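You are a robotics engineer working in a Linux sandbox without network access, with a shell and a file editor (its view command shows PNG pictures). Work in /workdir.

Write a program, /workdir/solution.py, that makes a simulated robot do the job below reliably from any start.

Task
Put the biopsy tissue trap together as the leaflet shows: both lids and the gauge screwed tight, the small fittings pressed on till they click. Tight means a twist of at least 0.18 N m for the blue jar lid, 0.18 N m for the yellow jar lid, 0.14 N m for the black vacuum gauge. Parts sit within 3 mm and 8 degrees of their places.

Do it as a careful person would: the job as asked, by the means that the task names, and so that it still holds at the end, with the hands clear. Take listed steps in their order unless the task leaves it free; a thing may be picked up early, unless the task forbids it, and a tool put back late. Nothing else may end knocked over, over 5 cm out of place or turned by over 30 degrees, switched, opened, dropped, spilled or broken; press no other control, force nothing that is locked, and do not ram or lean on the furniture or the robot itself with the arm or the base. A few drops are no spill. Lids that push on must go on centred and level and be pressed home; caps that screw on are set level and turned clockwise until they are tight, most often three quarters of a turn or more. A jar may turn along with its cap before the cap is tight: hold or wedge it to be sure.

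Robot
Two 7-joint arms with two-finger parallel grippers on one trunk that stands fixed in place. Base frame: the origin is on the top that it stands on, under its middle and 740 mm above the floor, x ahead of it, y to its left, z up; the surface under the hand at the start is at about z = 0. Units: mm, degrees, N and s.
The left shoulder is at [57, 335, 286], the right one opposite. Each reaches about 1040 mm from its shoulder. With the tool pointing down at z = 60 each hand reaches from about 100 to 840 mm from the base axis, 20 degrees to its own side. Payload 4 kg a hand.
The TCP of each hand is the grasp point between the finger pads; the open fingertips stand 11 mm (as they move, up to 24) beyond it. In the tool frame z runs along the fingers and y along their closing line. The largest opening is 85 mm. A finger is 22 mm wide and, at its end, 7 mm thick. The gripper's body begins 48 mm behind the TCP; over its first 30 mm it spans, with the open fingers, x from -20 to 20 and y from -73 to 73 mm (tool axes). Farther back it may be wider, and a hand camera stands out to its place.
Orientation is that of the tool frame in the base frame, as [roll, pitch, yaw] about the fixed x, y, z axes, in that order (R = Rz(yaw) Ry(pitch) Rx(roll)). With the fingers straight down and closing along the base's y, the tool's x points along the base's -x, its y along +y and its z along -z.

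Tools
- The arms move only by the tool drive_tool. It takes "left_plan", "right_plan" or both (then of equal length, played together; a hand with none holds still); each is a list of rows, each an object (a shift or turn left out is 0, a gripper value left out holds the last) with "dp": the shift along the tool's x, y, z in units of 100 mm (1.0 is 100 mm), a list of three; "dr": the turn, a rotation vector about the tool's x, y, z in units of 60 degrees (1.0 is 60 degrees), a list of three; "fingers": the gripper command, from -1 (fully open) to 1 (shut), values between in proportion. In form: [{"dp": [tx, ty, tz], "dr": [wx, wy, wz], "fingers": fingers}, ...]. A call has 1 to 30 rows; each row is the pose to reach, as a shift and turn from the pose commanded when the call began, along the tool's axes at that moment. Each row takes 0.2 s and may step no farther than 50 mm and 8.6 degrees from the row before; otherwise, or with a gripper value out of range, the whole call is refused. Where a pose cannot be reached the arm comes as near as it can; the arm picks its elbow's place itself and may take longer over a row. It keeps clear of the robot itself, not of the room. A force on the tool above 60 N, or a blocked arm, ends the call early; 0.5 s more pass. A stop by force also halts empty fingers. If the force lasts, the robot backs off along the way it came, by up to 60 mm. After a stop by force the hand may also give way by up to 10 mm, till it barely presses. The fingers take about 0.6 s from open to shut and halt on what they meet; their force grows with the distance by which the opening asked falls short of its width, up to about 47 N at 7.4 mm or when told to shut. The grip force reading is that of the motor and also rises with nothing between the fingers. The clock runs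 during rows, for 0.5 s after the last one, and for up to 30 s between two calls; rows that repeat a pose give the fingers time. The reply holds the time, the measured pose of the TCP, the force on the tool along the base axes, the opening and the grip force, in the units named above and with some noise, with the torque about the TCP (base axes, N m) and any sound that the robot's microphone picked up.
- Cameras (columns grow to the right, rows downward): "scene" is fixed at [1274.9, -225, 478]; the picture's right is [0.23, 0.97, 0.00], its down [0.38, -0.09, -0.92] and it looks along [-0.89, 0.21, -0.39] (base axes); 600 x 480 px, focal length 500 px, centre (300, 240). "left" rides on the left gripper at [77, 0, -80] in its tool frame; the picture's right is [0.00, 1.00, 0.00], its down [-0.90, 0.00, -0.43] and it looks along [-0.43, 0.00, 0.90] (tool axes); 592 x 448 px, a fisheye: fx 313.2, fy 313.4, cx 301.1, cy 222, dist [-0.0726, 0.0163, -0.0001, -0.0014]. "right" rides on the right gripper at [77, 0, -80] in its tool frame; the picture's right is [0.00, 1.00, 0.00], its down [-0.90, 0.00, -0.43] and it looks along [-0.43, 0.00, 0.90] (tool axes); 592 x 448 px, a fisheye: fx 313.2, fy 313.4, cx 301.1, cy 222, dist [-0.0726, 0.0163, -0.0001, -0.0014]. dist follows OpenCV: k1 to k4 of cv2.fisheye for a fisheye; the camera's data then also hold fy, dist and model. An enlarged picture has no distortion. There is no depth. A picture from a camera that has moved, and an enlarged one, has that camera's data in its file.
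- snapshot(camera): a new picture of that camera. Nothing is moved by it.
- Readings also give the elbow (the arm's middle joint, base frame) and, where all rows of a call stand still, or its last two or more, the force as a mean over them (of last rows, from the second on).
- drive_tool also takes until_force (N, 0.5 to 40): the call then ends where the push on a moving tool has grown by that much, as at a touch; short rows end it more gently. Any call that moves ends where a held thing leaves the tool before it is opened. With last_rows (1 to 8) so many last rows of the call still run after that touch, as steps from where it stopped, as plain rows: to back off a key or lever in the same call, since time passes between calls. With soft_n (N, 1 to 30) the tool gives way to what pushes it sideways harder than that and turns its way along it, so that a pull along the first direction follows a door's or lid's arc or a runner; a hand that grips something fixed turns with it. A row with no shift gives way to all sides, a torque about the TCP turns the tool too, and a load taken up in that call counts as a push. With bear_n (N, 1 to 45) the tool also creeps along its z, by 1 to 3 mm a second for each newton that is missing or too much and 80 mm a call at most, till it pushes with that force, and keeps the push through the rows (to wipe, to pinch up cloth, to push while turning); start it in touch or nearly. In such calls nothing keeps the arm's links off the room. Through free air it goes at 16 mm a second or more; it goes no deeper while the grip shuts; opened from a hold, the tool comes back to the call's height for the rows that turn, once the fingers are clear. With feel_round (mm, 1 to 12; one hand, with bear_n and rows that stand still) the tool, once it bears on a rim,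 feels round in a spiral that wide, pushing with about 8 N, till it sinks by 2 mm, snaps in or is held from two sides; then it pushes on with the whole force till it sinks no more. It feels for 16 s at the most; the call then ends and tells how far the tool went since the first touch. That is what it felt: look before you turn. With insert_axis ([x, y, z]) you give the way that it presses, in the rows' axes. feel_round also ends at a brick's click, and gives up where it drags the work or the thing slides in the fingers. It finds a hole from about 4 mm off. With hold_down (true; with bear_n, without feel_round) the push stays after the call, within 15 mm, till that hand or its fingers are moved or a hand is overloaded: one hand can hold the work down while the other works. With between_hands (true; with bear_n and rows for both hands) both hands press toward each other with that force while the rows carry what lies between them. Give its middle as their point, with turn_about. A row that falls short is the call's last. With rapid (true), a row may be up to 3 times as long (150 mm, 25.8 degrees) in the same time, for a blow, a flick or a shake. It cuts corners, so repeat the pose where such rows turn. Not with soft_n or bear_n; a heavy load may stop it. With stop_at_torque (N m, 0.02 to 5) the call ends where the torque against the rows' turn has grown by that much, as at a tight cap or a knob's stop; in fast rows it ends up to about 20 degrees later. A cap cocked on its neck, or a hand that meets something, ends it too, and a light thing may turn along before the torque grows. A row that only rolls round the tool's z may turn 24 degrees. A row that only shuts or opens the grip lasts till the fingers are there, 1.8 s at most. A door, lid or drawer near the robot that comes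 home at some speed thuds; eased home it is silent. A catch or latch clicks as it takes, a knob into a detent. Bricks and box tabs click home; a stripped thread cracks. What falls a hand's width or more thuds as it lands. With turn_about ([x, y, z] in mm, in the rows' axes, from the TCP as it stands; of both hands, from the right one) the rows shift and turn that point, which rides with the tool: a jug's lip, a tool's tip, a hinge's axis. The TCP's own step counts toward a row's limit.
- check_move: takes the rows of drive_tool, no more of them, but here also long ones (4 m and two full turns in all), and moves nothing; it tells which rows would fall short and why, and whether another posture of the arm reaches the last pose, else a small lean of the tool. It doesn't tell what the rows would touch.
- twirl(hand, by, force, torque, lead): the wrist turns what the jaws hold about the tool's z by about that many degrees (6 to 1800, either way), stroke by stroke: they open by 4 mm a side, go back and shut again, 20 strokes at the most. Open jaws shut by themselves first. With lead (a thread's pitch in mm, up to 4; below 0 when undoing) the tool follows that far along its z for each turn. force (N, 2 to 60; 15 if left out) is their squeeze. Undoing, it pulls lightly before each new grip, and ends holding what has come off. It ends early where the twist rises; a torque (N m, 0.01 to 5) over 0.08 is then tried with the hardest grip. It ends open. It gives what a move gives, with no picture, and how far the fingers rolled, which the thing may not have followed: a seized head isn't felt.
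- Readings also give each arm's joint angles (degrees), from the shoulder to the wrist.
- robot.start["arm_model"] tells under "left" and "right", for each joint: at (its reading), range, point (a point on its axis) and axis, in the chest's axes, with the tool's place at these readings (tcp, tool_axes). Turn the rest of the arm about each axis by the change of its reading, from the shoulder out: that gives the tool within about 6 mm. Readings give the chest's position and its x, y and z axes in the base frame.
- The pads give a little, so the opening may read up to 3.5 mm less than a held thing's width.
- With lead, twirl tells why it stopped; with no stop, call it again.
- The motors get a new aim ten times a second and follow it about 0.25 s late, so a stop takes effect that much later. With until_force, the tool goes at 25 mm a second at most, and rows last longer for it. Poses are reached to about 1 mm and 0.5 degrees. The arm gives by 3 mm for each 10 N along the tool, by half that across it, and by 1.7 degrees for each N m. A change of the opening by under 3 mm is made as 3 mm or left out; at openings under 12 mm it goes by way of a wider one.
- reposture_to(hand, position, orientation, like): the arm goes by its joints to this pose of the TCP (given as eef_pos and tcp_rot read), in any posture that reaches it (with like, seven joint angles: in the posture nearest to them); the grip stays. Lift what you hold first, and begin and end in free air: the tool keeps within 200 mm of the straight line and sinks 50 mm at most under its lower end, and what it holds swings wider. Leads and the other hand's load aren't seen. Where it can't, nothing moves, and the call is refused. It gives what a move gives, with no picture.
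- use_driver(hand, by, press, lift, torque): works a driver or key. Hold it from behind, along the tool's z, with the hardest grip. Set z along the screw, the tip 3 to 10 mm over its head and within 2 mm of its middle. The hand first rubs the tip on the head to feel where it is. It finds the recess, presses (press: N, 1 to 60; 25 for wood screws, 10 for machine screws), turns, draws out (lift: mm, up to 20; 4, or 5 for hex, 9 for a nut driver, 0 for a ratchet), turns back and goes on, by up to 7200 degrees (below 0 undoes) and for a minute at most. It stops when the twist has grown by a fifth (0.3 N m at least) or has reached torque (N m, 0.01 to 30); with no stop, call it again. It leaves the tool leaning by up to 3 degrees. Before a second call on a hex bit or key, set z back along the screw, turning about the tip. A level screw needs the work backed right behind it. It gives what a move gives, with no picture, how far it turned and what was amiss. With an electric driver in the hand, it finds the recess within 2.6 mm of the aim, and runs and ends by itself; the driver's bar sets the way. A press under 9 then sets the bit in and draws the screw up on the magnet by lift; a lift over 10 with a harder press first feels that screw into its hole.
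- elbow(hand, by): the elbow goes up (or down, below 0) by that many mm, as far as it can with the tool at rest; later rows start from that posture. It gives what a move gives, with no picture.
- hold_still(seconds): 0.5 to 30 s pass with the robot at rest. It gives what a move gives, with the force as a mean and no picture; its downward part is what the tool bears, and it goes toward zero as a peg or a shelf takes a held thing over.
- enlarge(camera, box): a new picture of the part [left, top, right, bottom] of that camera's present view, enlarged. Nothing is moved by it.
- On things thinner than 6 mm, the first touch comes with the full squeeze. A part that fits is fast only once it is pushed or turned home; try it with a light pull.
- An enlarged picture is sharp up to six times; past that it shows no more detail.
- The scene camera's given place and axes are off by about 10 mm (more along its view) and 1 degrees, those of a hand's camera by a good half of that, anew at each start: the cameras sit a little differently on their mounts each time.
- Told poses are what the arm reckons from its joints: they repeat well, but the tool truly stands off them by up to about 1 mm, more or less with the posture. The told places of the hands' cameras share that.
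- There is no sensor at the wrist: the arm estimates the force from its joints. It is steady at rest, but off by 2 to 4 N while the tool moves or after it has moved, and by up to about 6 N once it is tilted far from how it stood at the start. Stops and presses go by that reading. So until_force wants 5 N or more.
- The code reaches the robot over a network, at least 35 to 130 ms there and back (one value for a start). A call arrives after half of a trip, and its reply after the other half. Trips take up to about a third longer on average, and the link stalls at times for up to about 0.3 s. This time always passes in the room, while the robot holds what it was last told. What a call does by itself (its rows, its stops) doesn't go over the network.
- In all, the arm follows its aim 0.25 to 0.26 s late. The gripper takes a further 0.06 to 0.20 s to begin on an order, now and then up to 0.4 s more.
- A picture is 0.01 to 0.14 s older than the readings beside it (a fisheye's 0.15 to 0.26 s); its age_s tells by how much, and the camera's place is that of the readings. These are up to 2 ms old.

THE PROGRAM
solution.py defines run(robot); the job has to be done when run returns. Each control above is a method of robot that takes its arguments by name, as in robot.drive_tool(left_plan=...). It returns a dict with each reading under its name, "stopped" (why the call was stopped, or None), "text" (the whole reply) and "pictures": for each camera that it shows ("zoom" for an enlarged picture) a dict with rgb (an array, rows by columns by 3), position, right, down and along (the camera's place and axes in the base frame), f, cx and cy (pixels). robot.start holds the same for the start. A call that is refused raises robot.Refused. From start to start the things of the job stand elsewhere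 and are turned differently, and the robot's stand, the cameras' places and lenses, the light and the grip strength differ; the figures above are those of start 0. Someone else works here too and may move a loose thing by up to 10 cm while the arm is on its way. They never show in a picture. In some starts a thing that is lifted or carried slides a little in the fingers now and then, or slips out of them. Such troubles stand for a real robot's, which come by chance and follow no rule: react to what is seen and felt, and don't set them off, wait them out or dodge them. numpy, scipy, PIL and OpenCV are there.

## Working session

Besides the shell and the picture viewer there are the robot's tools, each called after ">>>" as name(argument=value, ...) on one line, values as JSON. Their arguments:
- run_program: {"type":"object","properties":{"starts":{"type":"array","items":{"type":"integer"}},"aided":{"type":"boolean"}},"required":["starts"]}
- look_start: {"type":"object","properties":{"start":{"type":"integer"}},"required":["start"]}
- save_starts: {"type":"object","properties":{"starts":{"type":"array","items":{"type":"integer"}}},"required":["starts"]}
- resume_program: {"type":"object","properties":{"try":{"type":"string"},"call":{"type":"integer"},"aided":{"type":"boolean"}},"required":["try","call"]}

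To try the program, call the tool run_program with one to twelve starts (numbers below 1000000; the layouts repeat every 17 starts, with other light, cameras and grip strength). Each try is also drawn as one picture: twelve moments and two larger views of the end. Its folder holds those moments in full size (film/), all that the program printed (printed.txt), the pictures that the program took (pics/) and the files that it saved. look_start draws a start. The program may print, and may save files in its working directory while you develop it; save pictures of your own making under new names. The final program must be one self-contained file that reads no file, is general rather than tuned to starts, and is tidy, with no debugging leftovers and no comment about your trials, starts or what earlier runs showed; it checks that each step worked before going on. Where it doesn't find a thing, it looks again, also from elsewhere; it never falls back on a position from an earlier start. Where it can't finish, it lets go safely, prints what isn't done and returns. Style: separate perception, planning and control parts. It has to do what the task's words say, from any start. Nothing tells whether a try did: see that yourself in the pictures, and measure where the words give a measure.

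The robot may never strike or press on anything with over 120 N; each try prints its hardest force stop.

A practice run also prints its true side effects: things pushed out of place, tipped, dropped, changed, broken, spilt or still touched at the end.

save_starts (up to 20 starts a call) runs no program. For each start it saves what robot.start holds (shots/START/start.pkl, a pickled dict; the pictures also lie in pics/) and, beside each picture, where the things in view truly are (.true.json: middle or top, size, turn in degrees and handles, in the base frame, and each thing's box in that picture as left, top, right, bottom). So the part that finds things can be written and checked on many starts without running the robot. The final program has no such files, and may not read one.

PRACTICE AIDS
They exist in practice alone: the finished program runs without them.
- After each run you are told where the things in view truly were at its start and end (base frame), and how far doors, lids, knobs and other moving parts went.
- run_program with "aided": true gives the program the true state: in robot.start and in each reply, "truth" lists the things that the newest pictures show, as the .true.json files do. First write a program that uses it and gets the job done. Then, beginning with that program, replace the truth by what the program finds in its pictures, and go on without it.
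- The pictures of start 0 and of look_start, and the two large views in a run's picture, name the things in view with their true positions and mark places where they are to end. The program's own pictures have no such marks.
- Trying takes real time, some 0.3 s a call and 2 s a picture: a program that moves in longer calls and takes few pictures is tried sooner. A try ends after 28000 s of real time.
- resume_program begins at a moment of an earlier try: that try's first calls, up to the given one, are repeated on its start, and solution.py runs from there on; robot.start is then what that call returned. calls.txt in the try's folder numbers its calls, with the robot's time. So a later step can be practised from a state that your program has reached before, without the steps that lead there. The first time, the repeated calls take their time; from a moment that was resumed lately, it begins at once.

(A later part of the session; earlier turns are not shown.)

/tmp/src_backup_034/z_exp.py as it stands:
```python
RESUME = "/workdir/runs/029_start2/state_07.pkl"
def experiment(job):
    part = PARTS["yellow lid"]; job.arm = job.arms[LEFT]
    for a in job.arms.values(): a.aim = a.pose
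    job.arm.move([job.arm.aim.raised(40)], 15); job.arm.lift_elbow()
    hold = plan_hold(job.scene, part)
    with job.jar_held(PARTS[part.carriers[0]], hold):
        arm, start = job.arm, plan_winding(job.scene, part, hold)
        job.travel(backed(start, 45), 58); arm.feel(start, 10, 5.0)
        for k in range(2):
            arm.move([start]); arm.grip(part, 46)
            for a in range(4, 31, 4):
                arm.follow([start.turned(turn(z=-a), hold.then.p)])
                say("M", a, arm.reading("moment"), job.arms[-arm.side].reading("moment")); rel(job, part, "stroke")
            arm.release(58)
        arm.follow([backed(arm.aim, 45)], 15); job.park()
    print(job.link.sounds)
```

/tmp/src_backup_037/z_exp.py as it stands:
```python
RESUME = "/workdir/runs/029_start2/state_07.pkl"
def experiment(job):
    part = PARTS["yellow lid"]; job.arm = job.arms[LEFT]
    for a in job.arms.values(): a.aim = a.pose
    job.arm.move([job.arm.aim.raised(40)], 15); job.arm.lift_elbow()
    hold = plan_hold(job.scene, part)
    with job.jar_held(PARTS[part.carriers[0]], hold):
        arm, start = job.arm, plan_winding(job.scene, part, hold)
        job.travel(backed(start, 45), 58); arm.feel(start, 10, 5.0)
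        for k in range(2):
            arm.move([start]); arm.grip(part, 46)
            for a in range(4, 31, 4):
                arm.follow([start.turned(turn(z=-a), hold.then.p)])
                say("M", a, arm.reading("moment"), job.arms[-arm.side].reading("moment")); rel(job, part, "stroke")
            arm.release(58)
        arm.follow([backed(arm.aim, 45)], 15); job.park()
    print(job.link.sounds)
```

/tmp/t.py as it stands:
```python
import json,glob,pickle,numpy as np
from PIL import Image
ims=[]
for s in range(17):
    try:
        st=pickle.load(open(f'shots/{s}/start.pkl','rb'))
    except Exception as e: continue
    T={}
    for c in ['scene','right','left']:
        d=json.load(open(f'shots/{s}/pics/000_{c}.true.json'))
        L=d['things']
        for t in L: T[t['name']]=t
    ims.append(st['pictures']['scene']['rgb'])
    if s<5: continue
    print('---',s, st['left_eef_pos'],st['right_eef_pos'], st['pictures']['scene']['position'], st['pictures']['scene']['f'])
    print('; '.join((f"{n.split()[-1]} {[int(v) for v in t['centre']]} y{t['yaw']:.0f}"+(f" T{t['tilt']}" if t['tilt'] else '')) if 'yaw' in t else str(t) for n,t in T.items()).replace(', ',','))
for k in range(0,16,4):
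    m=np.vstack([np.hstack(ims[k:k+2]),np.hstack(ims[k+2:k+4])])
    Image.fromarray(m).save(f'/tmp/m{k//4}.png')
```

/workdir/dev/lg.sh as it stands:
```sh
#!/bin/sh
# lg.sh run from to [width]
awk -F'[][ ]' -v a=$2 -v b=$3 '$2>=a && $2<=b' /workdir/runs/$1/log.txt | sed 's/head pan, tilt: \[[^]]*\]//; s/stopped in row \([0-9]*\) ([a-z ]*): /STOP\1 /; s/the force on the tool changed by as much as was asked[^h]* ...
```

```bash
cd /workdir && dev/lg.sh 038_start66 82 102 240; sed -n 92,102p runs/038_start66/calls.txt
```

```text
[83 148]     l 14  [443.6 168.6 316.5] F [-1.2  1.5 -0.1] Mz -0.11 other [2.1 1.1 1.5] -0.17 op 31.5 J [-17  83   4  82  80] E 684
[84 150]     l 9  [393.2 257.7 195.9] F [-0.8 -0.5 -0.6] Mz -0.04 other [2.  1.1 1.5] -0.18 op 31.5 J [ -8 108   1  62  56] E 686
[85 153]     l 11  [308.5 333.4 161.1] F [-0.3  0.9 -0.9] Mz -0.08 other [2.  1.1 1.5] -0.18 op 31.5 J [  5 123  -1  56  22] E 694
[86 155]     l 7  [268.7 352.2 159.4] F [-0.2  0.3 -1.3] Mz -0.11 other [2.1 1.  1.6] -0.17 op 31.5 J [  9 128   0  55   7] E 698
[87 155] check_part link pipe True 0.75 moved [-0.8 -1.6 -0.1] err [-0.3 -0.2  0.3] tilt 0.8/0
[88 155] take link pipe left yaw -0 lean 10 op 32 None
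[89 158]     l 9  [300.8 351.9  85.2] F [-0.9  0.3  0.7] Mz -0.05 other [2.  1.  1.5] -0.17 op 31.5 J [ 10 132  -6  35  12] E 674
[90 158] check_part link pipe True 0.60 moved [-1.   0.3  0.7] err [-2.   0.2  1. ] tilt 2.4/0
[91 160]     l 2  [298.7 352.2  85.9] F [-0.6  0.8  0.1] Mz -0.05 other [2.  1.  1.5] -0.17 op 31.5 J [ 10 133  -5  35  12] E 675
[92 162]     l 6 {'until_force': 10} [295.7 351.2  56. ] F [-0.6 -0.1 -0.9] Mz 0.08 other [2.  1.  1.5] -0.17 op 31.5 J [  8 135  -7  28  13] E 659
[93 163]     l 2  [295.9 351.3  56.2] F [-0.5 -0.1 -0.9] Mz 0.08 other [2.  1.1 1.5] -0.17 op 31.5 J [  8 135  -7  28  13] E 660
[93 163] centre 1 [-0.31, -0.31, 0.15] rot [0.  0.1 0. ]
[94 164]     l 2  [295.9 351.3  56.2] F [-0.4  0.1 -0.8] Mz 0.12 other [2.  1.  1.5] -0.17 op 12.0 J [  8 135  -7  28  13] E 660
[95 169]     r 16  [ 479.7 -158.7  314.7] F [-0.5  1.   0.1] Mz -0.11 other [-0.6  0.1 -0.8] 0.17 op 0.0 J [ 20  87 -14  73 -23] E 689
[96 172]     r 12  [414.2 125.3 311.8] F [-0.4 -0.3 -0.4] Mz -0.07 other [-0.2 -0.2 -0.6] 0.17 op 0.0 J [ 16  68 -22  75 -61] E 650
[97 176] MOVED trap fittings tray [-1.  0.  0.]
[97 176]     r 15  [322.5 247.1  69.6] F [-0.6 -0.3  0.4] Mz -0.11 other [-0.3  0.2 -0.7] 0.17 op 0.0 J [  9  82 -34  40 -63] E 563
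[98 179]     r 16 {'until_force': 6.0} [321.4 252.5  30.3] F [-1.1 -1.   1. ] Mz 0.01 other [-0.1  0.2 -0.9] 0.19 op 0.0 J [  8  82 -36  36 -62] E 540 STOP16 felt he commanded pose now 
[99 181] MOVED trap fittings tray [1. 0. 0.]
[99 181]     r 6 {'bear_n': 35, 'hold_down': True} [321.5 253.5  29.7] F [ -5.5 -21.4  30.1] Mz 0.06 other [-0.1  0.7 -1. ] 0.18 op 0.0 J [  8  81 -35  37 -63] E 538
[100 182] MOVED trap fittings tray [3. 4. 0.]
[100 182]     l 3  [296.4 355.3  56.3] F [-0.7  9.  -4. ] Mz 0.18 other [ -2.3 -15.4  29.6] 0.04 op 12.0 J [  9 135  -7  28  12] E 660
[101 182] LIFT 1 0.19821614249403297 [-0.7, 9.0, -4.0] [-2.3, -15.4, 29.6] [258.0, 202.0, 6.0] [297.0, 355.0, 26.0]
[102 184] MOVED trap fittings tray [0. 0. 1.]
[102 184]     l 3  [295.7 354.1  58.6] F [ -1.4  18.1 -15.7] Mz -0.01 other [ -3.2 -18.3  32.1] 0.05 op 12.0 J [  9 135  -7  28  13] E 662
92 161.8 s drive_tool
93 162.8 s drive_tool
94 164.2 s drive_tool
95 168.9 s drive_tool
96 171.9 s drive_tool
97 175.5 s drive_tool
98 179.3 s drive_tool
99 181.1 s drive_tool
100 182.3 s drive_tool
101 182.4 s snapshot
102 183.7 s drive_tool
```

```bash
cd /workdir && wc -l src/*.py && cat build.sh && cat src/z_exp.py && ls runs | tail -20
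```

```text
   253 src/a_geometry.py
   174 src/b_models.py
   656 src/c_perception.py
   536 src/d_planning.py
   223 src/e_control.py
   563 src/f_job.py
   142 src/z_debug.py
    15 src/z_exp.py
  2562 total
#!/bin/sh
# build.sh [debug [exp]]
cd /workdir; cat src/[a-y]_*.py > solution.py
for t in "$@"; do cat src/z_$t.py >> solution.py; done
python3 -m py_compile solution.py && wc -l solution.py
RESUME = "/workdir/runs/037_start66/state_00.pkl"
def experiment(job):
    part = PARTS["link pipe"]; STATE["both"] = True
    for a in job.arms.values(): a.aim = a.pose
    def lift(self, height):
        start = self.aim
        for k in range(1, 9):
            self.follow([start.raised(2.5 * k)] * 3); job.link.call("snapshot", camera="scene")
            say("LIFT", k, self.pose.p[2] - start.p[2], self.reading("ft_force"), job.arms[-self.side].reading("ft_force"), true_of("fittings tray")["centre"], true_of("link pipe")["centre"], loud=True)
            if self.reading("ft_force")[2] < -30: break
        return self.reading("ft_force")[2] > -5
    Arm.lift = lift
    try: job.fetch(part)
    except Trouble as t: print(t)
    print(job.link.sounds)
036_start62
036_start63
036_start64
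036_start65
036_start66
036_start67
036_start68
036_start72
036_start75
037_start59
037_start60
037_start61
037_start62
037_start63
037_start64
037_start65
037_start66
037_start67
037_start68
038_start66
```

```bash
cd /workdir && cat src/f_job.py
```

```text
# ======================================================================================
# The job
# ======================================================================================

ATTEMPTS = 7
TIGHT = 0.4  # N m: the twist at which a cap counts as stalled, well above what the task asks
STALLS = 5   # so many strokes in a row have to stall, since the torque is only an estimate
STATIONS = [(420, 400), (740, 200), (580, 150), (390, 150), (200, 170)]  # of the left camera
MORE_STATIONS = [(660, 330), (680, 50), (480, 260), (300, 300), (300, 60)]
# Bright colours are read first, so that the plain and the clear parts have few places left.
READING_ORDER = sorted(PARTS.values(), key=lambda part: (
    not part.colour, part.colour == "grey", part.name not in ("float cage", "vacuum gauge"),
    -part.shape.radius))


class Job:
    """Mounts the parts one after the other, with one hand at work and the other one parked."""

    def __init__(self, robot):
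        self.link, self.scene = Link(robot), Scene()
        self.arms = {LEFT: Arm(self.link, "left", LEFT), RIGHT: Arm(self.link, "right", RIGHT)}
        self.arm = self.arms[LEFT]  # the one at work
        self.mark = 0               # how many sounds were heard before the latest part went on
        self.hold = None            # how the other one holds a jar, while it does
        self.holds = {}             # name of a lid: the holds on its jar that have been tried
        self.mishaps = Counter()    # side: how often that hand has failed at the present part
        self.last_seen = {}         # name: where a part that has gone missing was last

    # ---------------------------------------------------------------- moving about

    def planner(self):
        return Planner(self.scene, load=self.arm.load, hold=self.hold)

    def travel(self, goal, opening=None):
        arm = self.arm
        widest = max(arm.opening, opening or 0)
        route = legs(self.planner().route(arm.side, arm.aim, goal, widest))
        for leg in route:
            arm.move(leg, opening=opening, within=5 if leg is route[-1] else 40)
            arm.lift_elbow()

    def park(self):
        self.travel(parked(self.arm.side))

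    def use(self, side):
        if side != self.arm.side:
            self.park()
            self.arm = self.arms[side]

    def view(self, point, yaw=None, opening=None, **options):
        """Takes the working hand's camera to where it looks at a point."""
        yaw = self.arm.yaw if yaw is None else yaw
        pose = self.planner().viewpoint(self.arm.side, point, yaw, opening or self.arm.opening,
                                        **options)
        if pose is None:
            raise Trouble(f"the {self.arm.name} hand has no view of {np.round(point)}")
        self.travel(pose, opening)

    def zoom(self, points, margin):
        return self.arm.zoom(points, margin, self.scene.screens())

    def take_stations(self):
        for arm in self.arms.values():
            arm.move([arm.aim.raised(HIGH - arm.aim.p[2])])
        for side, arm in self.arms.items():
            arm.reposture(parked(side))

    # ---------------------------------------------------------------- getting an overview

    def overview(self, stations):
        """Pictures of the whole table, by the side of the hand that took them."""
        views = {}
        for side in (self.arm.side, -self.arm.side):
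            self.use(side)
            views[side] = []
            for x, y in stations:
                self.travel(station(side, x, y), OPEN)
                views[side] += self.arm.panorama(self.scene.screens())
        return views

    def survey(self):
        """Finds the stand and the leaflet, trains both cameras, and then finds all the rest."""
        scene, views = self.scene, {LEFT: [], RIGHT: []}
        for stations in (STATIONS, MORE_STATIONS):
            for side, pictures in self.overview(stations).items():
                views[side] += pictures
                self.arms[side].camera.balance(sharp(views[side]))
            score, stand = max((find_stand(sharp(pictures)) for pictures in views.values()),
                               key=lambda result: result[0])
            if score > SURE:
                scene.stand = stand
                for side, arm in self.arms.items():
                    calibrate(arm.camera, sharp(views[side]), stand, 0.01)
                scene.read_furniture(views[LEFT] + views[RIGHT])
            if scene.leaflet:
                break
        if scene.stand is None:
            raise Trouble("the stand was not found")
        for side in (self.arm.side, -self.arm.side):
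            self.use(side)
            self.train_camera(scene.screened(sharp(views[side])))
        scene.read_furniture(views[LEFT] + views[RIGHT])
        for part in READING_ORDER:
            scene.read_part(part, scene.screened(sharp(views[LEFT] + views[RIGHT])))
        if len(scene.loose) < len(PARTS):
            self.search_table(MORE_STATIONS)

    def train_camera(self, pictures):
        """Looks at the stand from several sides to learn how the camera sits on its hand."""
        middle = self.scene.stand @ (0, 0, 15)
        ahead = bearing(middle - shoulder(self.arm.side))
        for twist, distance in ((110, 240), (55, 330), (0, 240), (-55, 330), (-110, 240)):
            self.view(middle, ahead + twist, distance=distance, slant=14, spread_by=40)
            pictures.append(self.zoom(self.scene.stand @ STAND.points, 25))
        self.scene.stand = calibrate(self.arm.camera, pictures, self.scene.stand, 20)

    def search_table(self, stations):
        """Looks all over the table for the parts whose place is not known."""
        pictures = sharp(sum(self.overview(stations).values(), []))
        for part in READING_ORDER:
            if part.name not in self.scene.loose and part.name not in self.scene.mounted:
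                self.scene.read_part(part, pictures)

    def search(self, part):
        """Looks for a missing part around its last place and, failing that, all over."""
        near = self.last_seen.get(part.name)
        if near is not None:
            pictures = []
            for twist in (50, -50):
                ahead = bearing(near - shoulder(self.arm.side))
                self.view(near * [1, 1, 0], ahead + twist, OPEN, distance=370, slant=14)
                pictures += sharp(self.arm.panorama(self.scene.screens()))
                pictures.append(self.zoom(np.array([near * [1, 1, 0]]), 90))
            self.scene.read_part(part, pictures, near)
        for stations in (STATIONS, MORE_STATIONS):
            if part.name not in self.scene.loose:
                self.search_table(stations)
        if part.name not in self.scene.loose:
            raise Trouble(f"the {part.name} was not found")

    # ---------------------------------------------------------------- fetching a part

    def missing(self, part, near):
        """Notes that a part is not where it was thought to be; gives the trouble to raise."""
        self.scene.loose.pop(part.name, None)
        self.scene.mounted.pop(part.name, None)
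        self.last_seen[part.name] = near
        return Trouble(f"the {part.name} is not in its place")

    def look_at(self, part, anew):
        """Corrects a loose part's pose from where the hand is; `anew` tries all of its rests."""
        pose = self.scene.loose[part.name]
        picture = self.zoom(pose @ part.shape.points, 22)
        if not self.scene.check_part(part, picture, anew):
            raise self.missing(part, pose.p)

    def choose_grip(self, part):
        """Plans a grip, by choice for the hand at work unless that has failed at this part."""
        costs = {side: (side != self.arm.side) + 3 * self.mishaps[side] for side in self.arms}
        grip = plan_pick(self.scene, part, costs)
        self.use(grip.side)
        return grip

    def fetch(self, part):
        """Takes a part upright into a hand; one that has toppled is stood up first."""
        for _ in range(4):
            if part.name not in self.scene.loose:
                self.search(part)
            grip = self.choose_grip(part)
            self.view(self.scene.loose[part.name] @ part.core, yaw_and_lean(grip.pose)[0],
                      grip.opening)
            self.look_at(part, anew=True)
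            self.scene.check_around(self.scene.loose[part.name].p,
                                    self.arm.snapshot(self.scene.screens()))
            grip = self.choose_grip(part)
            self.take(part, grip)
            if grip.then is None:
                return
            self.put_down(grip.then)
        raise Trouble(f"the {part.name} does not stay upright")

    def take(self, part, grip):
        """Grips a loose part and lifts it a little."""
        arm, before = self.arm, self.scene.loose[part.name]
        rise = hover_height(part, before, grip.pose)
        self.travel(backed(grip.pose, rise), grip.opening)
        self.look_at(part, anew=False)
        pose, tray = self.scene.loose[part.name], self.scene.tray_caught_on(part)
        tool = grip.pose.shifted((pose @ part.core) - (before @ part.core))
        steadying = tray and plan_steadying(self.scene, tray, replace(grip, pose=tool))
        arm.move([backed(tool, rise)])
        if arm.feel(tool, 10, 5.0):
            raise Trouble(f"the fingers met something on their way to the {part.name}")
        arm.centre(tool, 0.8)
        arm.grip(part, grip.width)
        held = arm.pose.inverse @ pose
        with self.tray_held(steadying) if steadying else nullcontext():
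            if not arm.lift(25):
                raise Trouble(f"the {part.name} does not come loose")
            arm.part, arm.held = part, held.shifted((held @ part.core) * [0, -1, 0])
            self.last_seen[part.name] = self.scene.loose.pop(part.name).p

    @contextmanager
    def swapped(self):
        """Puts the other hand to work for a while; the present one stays where it is."""
        arm = self.arm
        self.hold = Option(arm.side, arm.pose, arm.opening, width=arm.opening)
        self.arm = self.arms[-arm.side]
        try:
            yield self.arm
        finally:
            self.arm, self.hold = arm, None

    @contextmanager
    def tray_held(self, tool):
        """Has the other hand press a tray down with its fingertips, in the pose `tool`."""
        try:
            with self.swapped() as holder:
                self.travel(backed(tool, 40), 0)
                holder.feel(tool.raised(-6))
                holder.bear(35, 6, hold_down=True)
            yield
        finally:
            with self.swapped() as holder:
                holder.follow([backed(holder.pose, 40)], 15)
                self.park()

    def put_down(self, rest):
        """Sets the held part down in a free place, tilted as in `rest`."""
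        arm, part = self.arm, self.arm.part
        option = plan_put_down(self.scene, part, arm.side, arm.held, rest)
        if option is None:
            raise Trouble(f"there is no room to put the {part.name} down")
        self.travel(option.pose.raised(30))
        self.measure_hold(arm.zoom(arm.pose @ arm.load, 12))
        tool = option.then @ arm.held.inverse
        arm.move([tool.raised(5)], 12)
        arm.feel(tool.raised(-1.5), 6, 2.0)
        self.scene.loose[part.name] = option.then
        arm.release(option.opening)
        arm.move([backed(arm.aim, hover_height(part, option.then, tool))], 15)

    # ---------------------------------------------------------------- mounting it

    def measure_hold(self, picture):
        """Corrects the pose of the held part in the hand, and screens it off in the picture."""
        arm = self.arm
        score, pose = find_held(arm.part, arm.pose, arm.held, picture)
        if score > LIKELY:
            arm.held = arm.pose.inverse @ pose
        picture.screens.append((arm.part.shape, arm.pose @ arm.held))

    def locate_trap(self, pictures):
        """Corrects the pose of the stand; if the pictures don't show it, looks from farther off."""
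        if self.scene.check_stand(pictures):
            return
        before = self.scene.stand
        self.view(before.p, distance=370, slant=14)
        found = self.scene.check_stand(self.arm.panorama(self.scene.screens()), reach=120)
        if not found or norm(self.scene.stand.p - before.p) > 4:
            raise Trouble("the stand is not in its place")

    def mount(self, part):
        """Sets the held part onto its place and lets go of it."""
        arm = self.arm
        option = plan_seat(self.scene, part, arm.side, arm.held)
        if option is None:
            self.put_down(Pose(p=arm.pose.p))
            raise Trouble(f"the {part.name} can't be mounted from this grip")
        spin = (self.scene.stand.inverse @ option.then).R
        for groping in (2.5, 3, 4):
            self.travel(plan_lookout(self.scene, part, arm.held, option))
            mouth = self.scene.stand @ (*part.seat[:2], part.entry)
            close = self.zoom(np.vstack([arm.pose @ arm.load, mouth]), 30)
            wide = arm.snapshot(self.scene.screens())
            self.measure_hold(close)
            wide.screens.append(close.screens[-1])
            self.locate_trap([close, wide])
            seat = self.scene.seat_for(part, spin, close)
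            if self.insert(part, seat, groping):
                self.scene.mounted[part.name] = self.scene.stand.inverse @ seat.raised(part.travel)
                arm.release(option.opening)
                arm.move([arm.aim.raised(hover_height(part, option.then, option.pose))], 20)
                return
        self.put_down(Pose(p=arm.pose.p))
        raise Trouble(f"the {part.name} did not go onto its place")

    def insert(self, part, seat, groping):
        """Lowers the held part toward its seat; True if it has gone past the rim or pin.

        If it catches, the hand feels for the way in, at most `groping` to each side.
        """
        arm = self.arm

        def tool(height):
            return seat.raised(height - part.seat[2]) @ arm.held.inverse

        def height():
            return (arm.pose @ arm.held).p[2] - seat.p[2] + part.seat[2]

        self.travel(tool(part.entry + 14))
        arm.centre(tool(part.entry + 3))
        engaged = max(part.entry - 3, part.lowest + 3.5)
        arm.feel(tool(part.lowest - 1.5), 7)
        if part.joint == "screw" and part.carriers:
            arm.wiggle(7, 2)
        if height() > engaged:
            arm.feel_round(10, groping)
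        if part.lowest + 2.5 < height() <= engaged:
            arm.feel(arm.aim.raised(part.lowest - height()), 12)
        if height() > min(engaged, part.lowest + 8):
            arm.move([arm.aim.raised(part.entry + 8 - height())], 10)
            return False
        return True

    def inspect(self, part, travel=0.0):
        """Looks whether a part sits in its place, at most `travel` above it; gives its pose."""
        scene, level, askew = self.scene, self.scene.mounted[part.name], None
        for twist, slant in ((0, 6), (70, 20), (-140, 20)):
            pose = scene.stand @ level
            self.view(pose @ (0, 0, part.shape.height), self.arm.yaw + twist,
                      distance=170 + 2 * (slant - 6), slant=slant)
            close = self.zoom(pose @ part.shape.points, 35)
            self.locate_trap([close, self.arm.snapshot(scene.screens())])
            score, pose = scene.find_mounted(part, close)
            if score < LIKELY:
                continue
            foot = scene.stand.inverse @ pose.p
            miss = foot - part.seat
            if norm(miss[:2]) < 4.5 and miss[2] < travel + 4 and pose.tilt < 8:
                scene.mounted[part.name] = Pose(level.R, np.r_[foot[:2], level.p[2]])
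                return scene.stand @ scene.mounted[part.name]
            askew = pose
        if askew is None:
            raise self.missing(part, scene.stand @ part.seat)
        del scene.mounted[part.name]
        scene.loose[part.name] = askew
        raise Trouble(f"the {part.name} sits askew")

    # ---------------------------------------------------------------- fastening it

    def press_home(self, part, pose):
        """Pushes a fitting with the shut fingertips till it has clicked."""
        arm, top, mark = self.arm, pose @ (0, 0, part.shape.height), self.mark
        if self.link.clicked_since(mark):
            return
        tool = plan_push(self.scene, part, arm.side, top, arm.yaw)
        self.travel(tool.raised(25), 0)
        arm.centre(tool.raised(5), 0.6)
        if not arm.feel(tool.raised(-5), 6, 2.0):
            raise self.missing(part, top)
        for force in (12, 23, 34, 45, 45):
            if not self.link.clicked_since(mark):
                arm.press(force)
        if not self.link.clicked_since(mark):
            arm.feel(arm.aim.raised(-8), 11, 1.0)
        arm.follow([arm.aim.raised(45)], 15)
        if not self.link.clicked_since(mark):
            raise Trouble(f"the {part.name} has not clicked")

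    def stroke(self, part, start, angle, push, stride, **options):
        """Grips a cap, turns it clockwise under a push, lets go and turns the hand back."""
        arm = self.arm
        arm.move([start])
        arm.grip(part, part.width)
        arm.bear(push, 5)
        went, stopped = arm.roll(angle, stride, bear_n=push, **options)
        arm.bear(2)
        arm.release(part.width + CAP_PLAY)
        arm.roll(-went, 22)
        return went, stopped

    def screw_down(self, part, pose, bearing_down=False):
        """Turns a cap from above: a lid by its thread's length, the gauge till it is tight.

        With `bearing_down`, a lid gets a few more strokes under a push that wedges its jar.
        """
        arm, opening, whole = self.arm, part.width + CAP_PLAY, 360 * part.turns
        sunk = ((self.scene.stand @ part.seat) - pose.p) * UP
        point = pose @ (0, 0, part.tips + fingertips(part.width)) + sunk
        (first, reach), turned, stalls = plan_stroke(self.scene, part, arm.side), 0.0, 0
        if reach < 25:
            raise Trouble(f"there is no room to turn the {part.name}")

        def start():
            return tool_pose(point, first).raised(-sunk[2] * max(1 - turned / whole, 0))

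        self.travel(start().raised(part.shape.height + 8), opening)
        arm.move([start()], 12)
        if bearing_down:
            for _ in range(5):
                self.stroke(part, start(), min(reach, 45), 42, 8)
        elif part.carriers:
            while turned < whole - 5:
                turned += self.stroke(part, start(), min(reach, whole - turned), 17, 15)[0]
        while not part.carriers and stalls < (2 if turned > whole - 15 else STALLS):
            if turned > 1.6 * whole:
                raise Trouble(f"the {part.name} does not get tight")
            free = whole - 50 - turned
            angle, stride = (free, 9) if free > 20 and not stalls else (80, 3)
            went, stopped = self.stroke(part, start(), min(reach, angle), 10, stride,
                                        stop_at_torque=TIGHT)
            turned, stalls = turned + went, (stalls + 1) * (stopped and went < 12)
        arm.move([arm.aim.raised(part.shape.height + 10)], 15)
        self.scene.mounted[part.name] = self.scene.mounted[part.name].shifted(sunk)

    @contextmanager
    def jar_held(self, jar, hold):
        """Has one hand hold a jar from the side while the other one is at work."""
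        self.use(hold.side)
        self.park()
        holder, way = self.arm, way_down(hold)
        holder.reposture(way[0])
        try:
            for leg in (way[1:4], way[4:] + [backed(hold.pose, 45)]):
                holder.move(leg, opening=hold.opening)
                holder.lift_elbow()
            if holder.feel(hold.pose, 10, 5.0):
                raise Trouble(f"the fingers met something on their way to the {jar.name}")
            holder.centre(hold.pose, 0.8)
            holder.grip(jar, hold.width)
            self.arm, self.hold = self.arms[-hold.side], hold
            yield
        finally:
            self.arm, self.hold = holder, None
            holder.release(hold.opening)
            holder.follow([pose for pose in way[::-1] if pose.p[2] > holder.pose.p[2]], 25)
            holder.reposture(parked(holder.side))

    def wind(self, part, start):
        """Turns a lid by one stroke at most, till the hand on its jar feels the twist.

        Gives how far it went.
        """
        arm, holder = self.arm, self.arms[self.hold.side]
        arm.move([start])
        arm.grip(part, part.width)
        at_rest = holder.reading("moment")[2]
        for angle in np.linspace(0, WINDING, 6)[1:]:
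            poses = [start.turned(turn(z=back - angle), self.hold.then.p) for back in (4, 2, 0)]
            if arm.follow(poses, stop_at_torque=3 * TIGHT):
                break
            if at_rest - holder.reading("moment")[2] > TIGHT:
                break
        arm.release(part.width + CAP_PLAY)
        return angle

    def wind_tight(self, part):
        """Turns a lid in short strokes beside the hand that holds its jar, till it stalls."""
        arm, start = self.arm, plan_winding(self.scene, part, self.hold)
        opening, turned, stalls = part.width + CAP_PLAY, 0.0, 0
        try:
            self.travel(backed(start, 45), opening)
            if arm.feel(start, 10, 5.0):
                raise Trouble(f"the fingers met something on their way to the {part.name}")
            while stalls < 3:
                if turned > 360 * part.turns + 60:
                    raise Trouble(f"the {part.name} does not get tight")
                went = self.wind(part, start)
                turned, stalls = turned + went, (stalls + 1) * (went < WINDING / 2)
        finally:
            arm.release(opening)
            arm.follow([backed(arm.aim, 45)], 15)
            self.park()

    def screw_tight(self, part, pose):
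        """Turns a lid or the gauge to the end of its thread."""
        if self.scene.mounted[part.name].p[2] > part.seat[2] + 1:
            self.screw_down(part, pose)
            pose = self.inspect(part, 2 * bool(part.carriers))
        if part.carriers:
            tried = self.holds.setdefault(part.name, [])
            hold = plan_hold(self.scene, part, tried) if len(tried) < 3 else None
            if hold is None:
                self.screw_down(part, pose, bearing_down=True)
            else:
                tried.append(hold)
                with self.jar_held(PARTS[part.carriers[0]], hold):
                    self.wind_tight(part)
            self.inspect(part)

    # ---------------------------------------------------------------- the whole job

    def attempt(self, part):
        """Mounts a part unless it is mounted, looks at it and fastens it."""
        if part.name not in self.scene.mounted:
            if self.arm.part is None:
                self.fetch(part)
            self.mark = len(self.link.sounds)
            self.mount(part)
        if part.joint == "screw":
            self.use(max((self.arm.side, -self.arm.side),
                         key=lambda side: min(plan_stroke(self.scene, part, side)[1], 80)))
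        pose = self.inspect(part, part.travel)
        if part.joint == "press":
            self.press_home(part, pose)
        if part.joint == "screw":
            self.screw_tight(part, pose)

    def complete(self, part):
        """Sees to a part, trying again after trouble; True if that has worked."""
        self.mishaps.clear()
        for _ in range(ATTEMPTS):
            try:
                self.attempt(part)
                return True
            except Trouble as trouble:
                print(f"Trouble: {trouble}.")
                self.mishaps[self.arm.side] += 1
                self.recover(trouble)
        return False

    def recover(self, trouble):
        """Brings the working hand back into free air after trouble."""
        arm = self.arm
        if isinstance(trouble, Slipped):
            self.missing(arm.part, (arm.pose @ arm.held).p)
            arm.part = arm.held = None
        if arm.part is None and arm.reading("finger_force") > 10 and arm.opening > 3:
            arm.release(min(arm.opening + 12, OPEN))
        arm.aim = arm.pose
        try:
            if arm.pose.p[2] < 200:
                clear = backed(arm.aim, 40)
                arm.follow([clear, clear.raised(max(160 - arm.aim.p[2], 0))], 20)
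            if arm.contorted and arm.part is None:
                arm.follow([arm.aim.raised(HIGH - arm.aim.p[2])])
                arm.reposture(parked(arm.side))
        except Slipped as slip:
            self.recover(slip)

    def withdraw(self):
        """Lets go of what is still held and takes the working hand away from the trap."""
        for _ in range(3):
            try:
                if self.arm.part:
                    self.put_down(Pose(p=self.arm.pose.p))
                return self.park()
            except Trouble as trouble:
                self.recover(trouble)

    def run(self):
        """Does the job; gives the names of the parts that are left undone."""
        undone = list(PARTS)
        try:
            self.take_stations()
            self.survey()
            while undone and self.complete(PARTS[undone[0]]):
                del undone[0]
            # Nothing fastens the pipe, so it is looked at once more.
            if not undone and not self.complete(PARTS["link pipe"]):
                undone.append("link pipe")
            self.withdraw()
        except Trouble as trouble:
            print(f"Giving up: {trouble}.")
        return undone


def run(robot):
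    undone = Job(robot).run()
    print(f"Not done: {', '.join(undone)}." if undone else "The trap is put together.")
```

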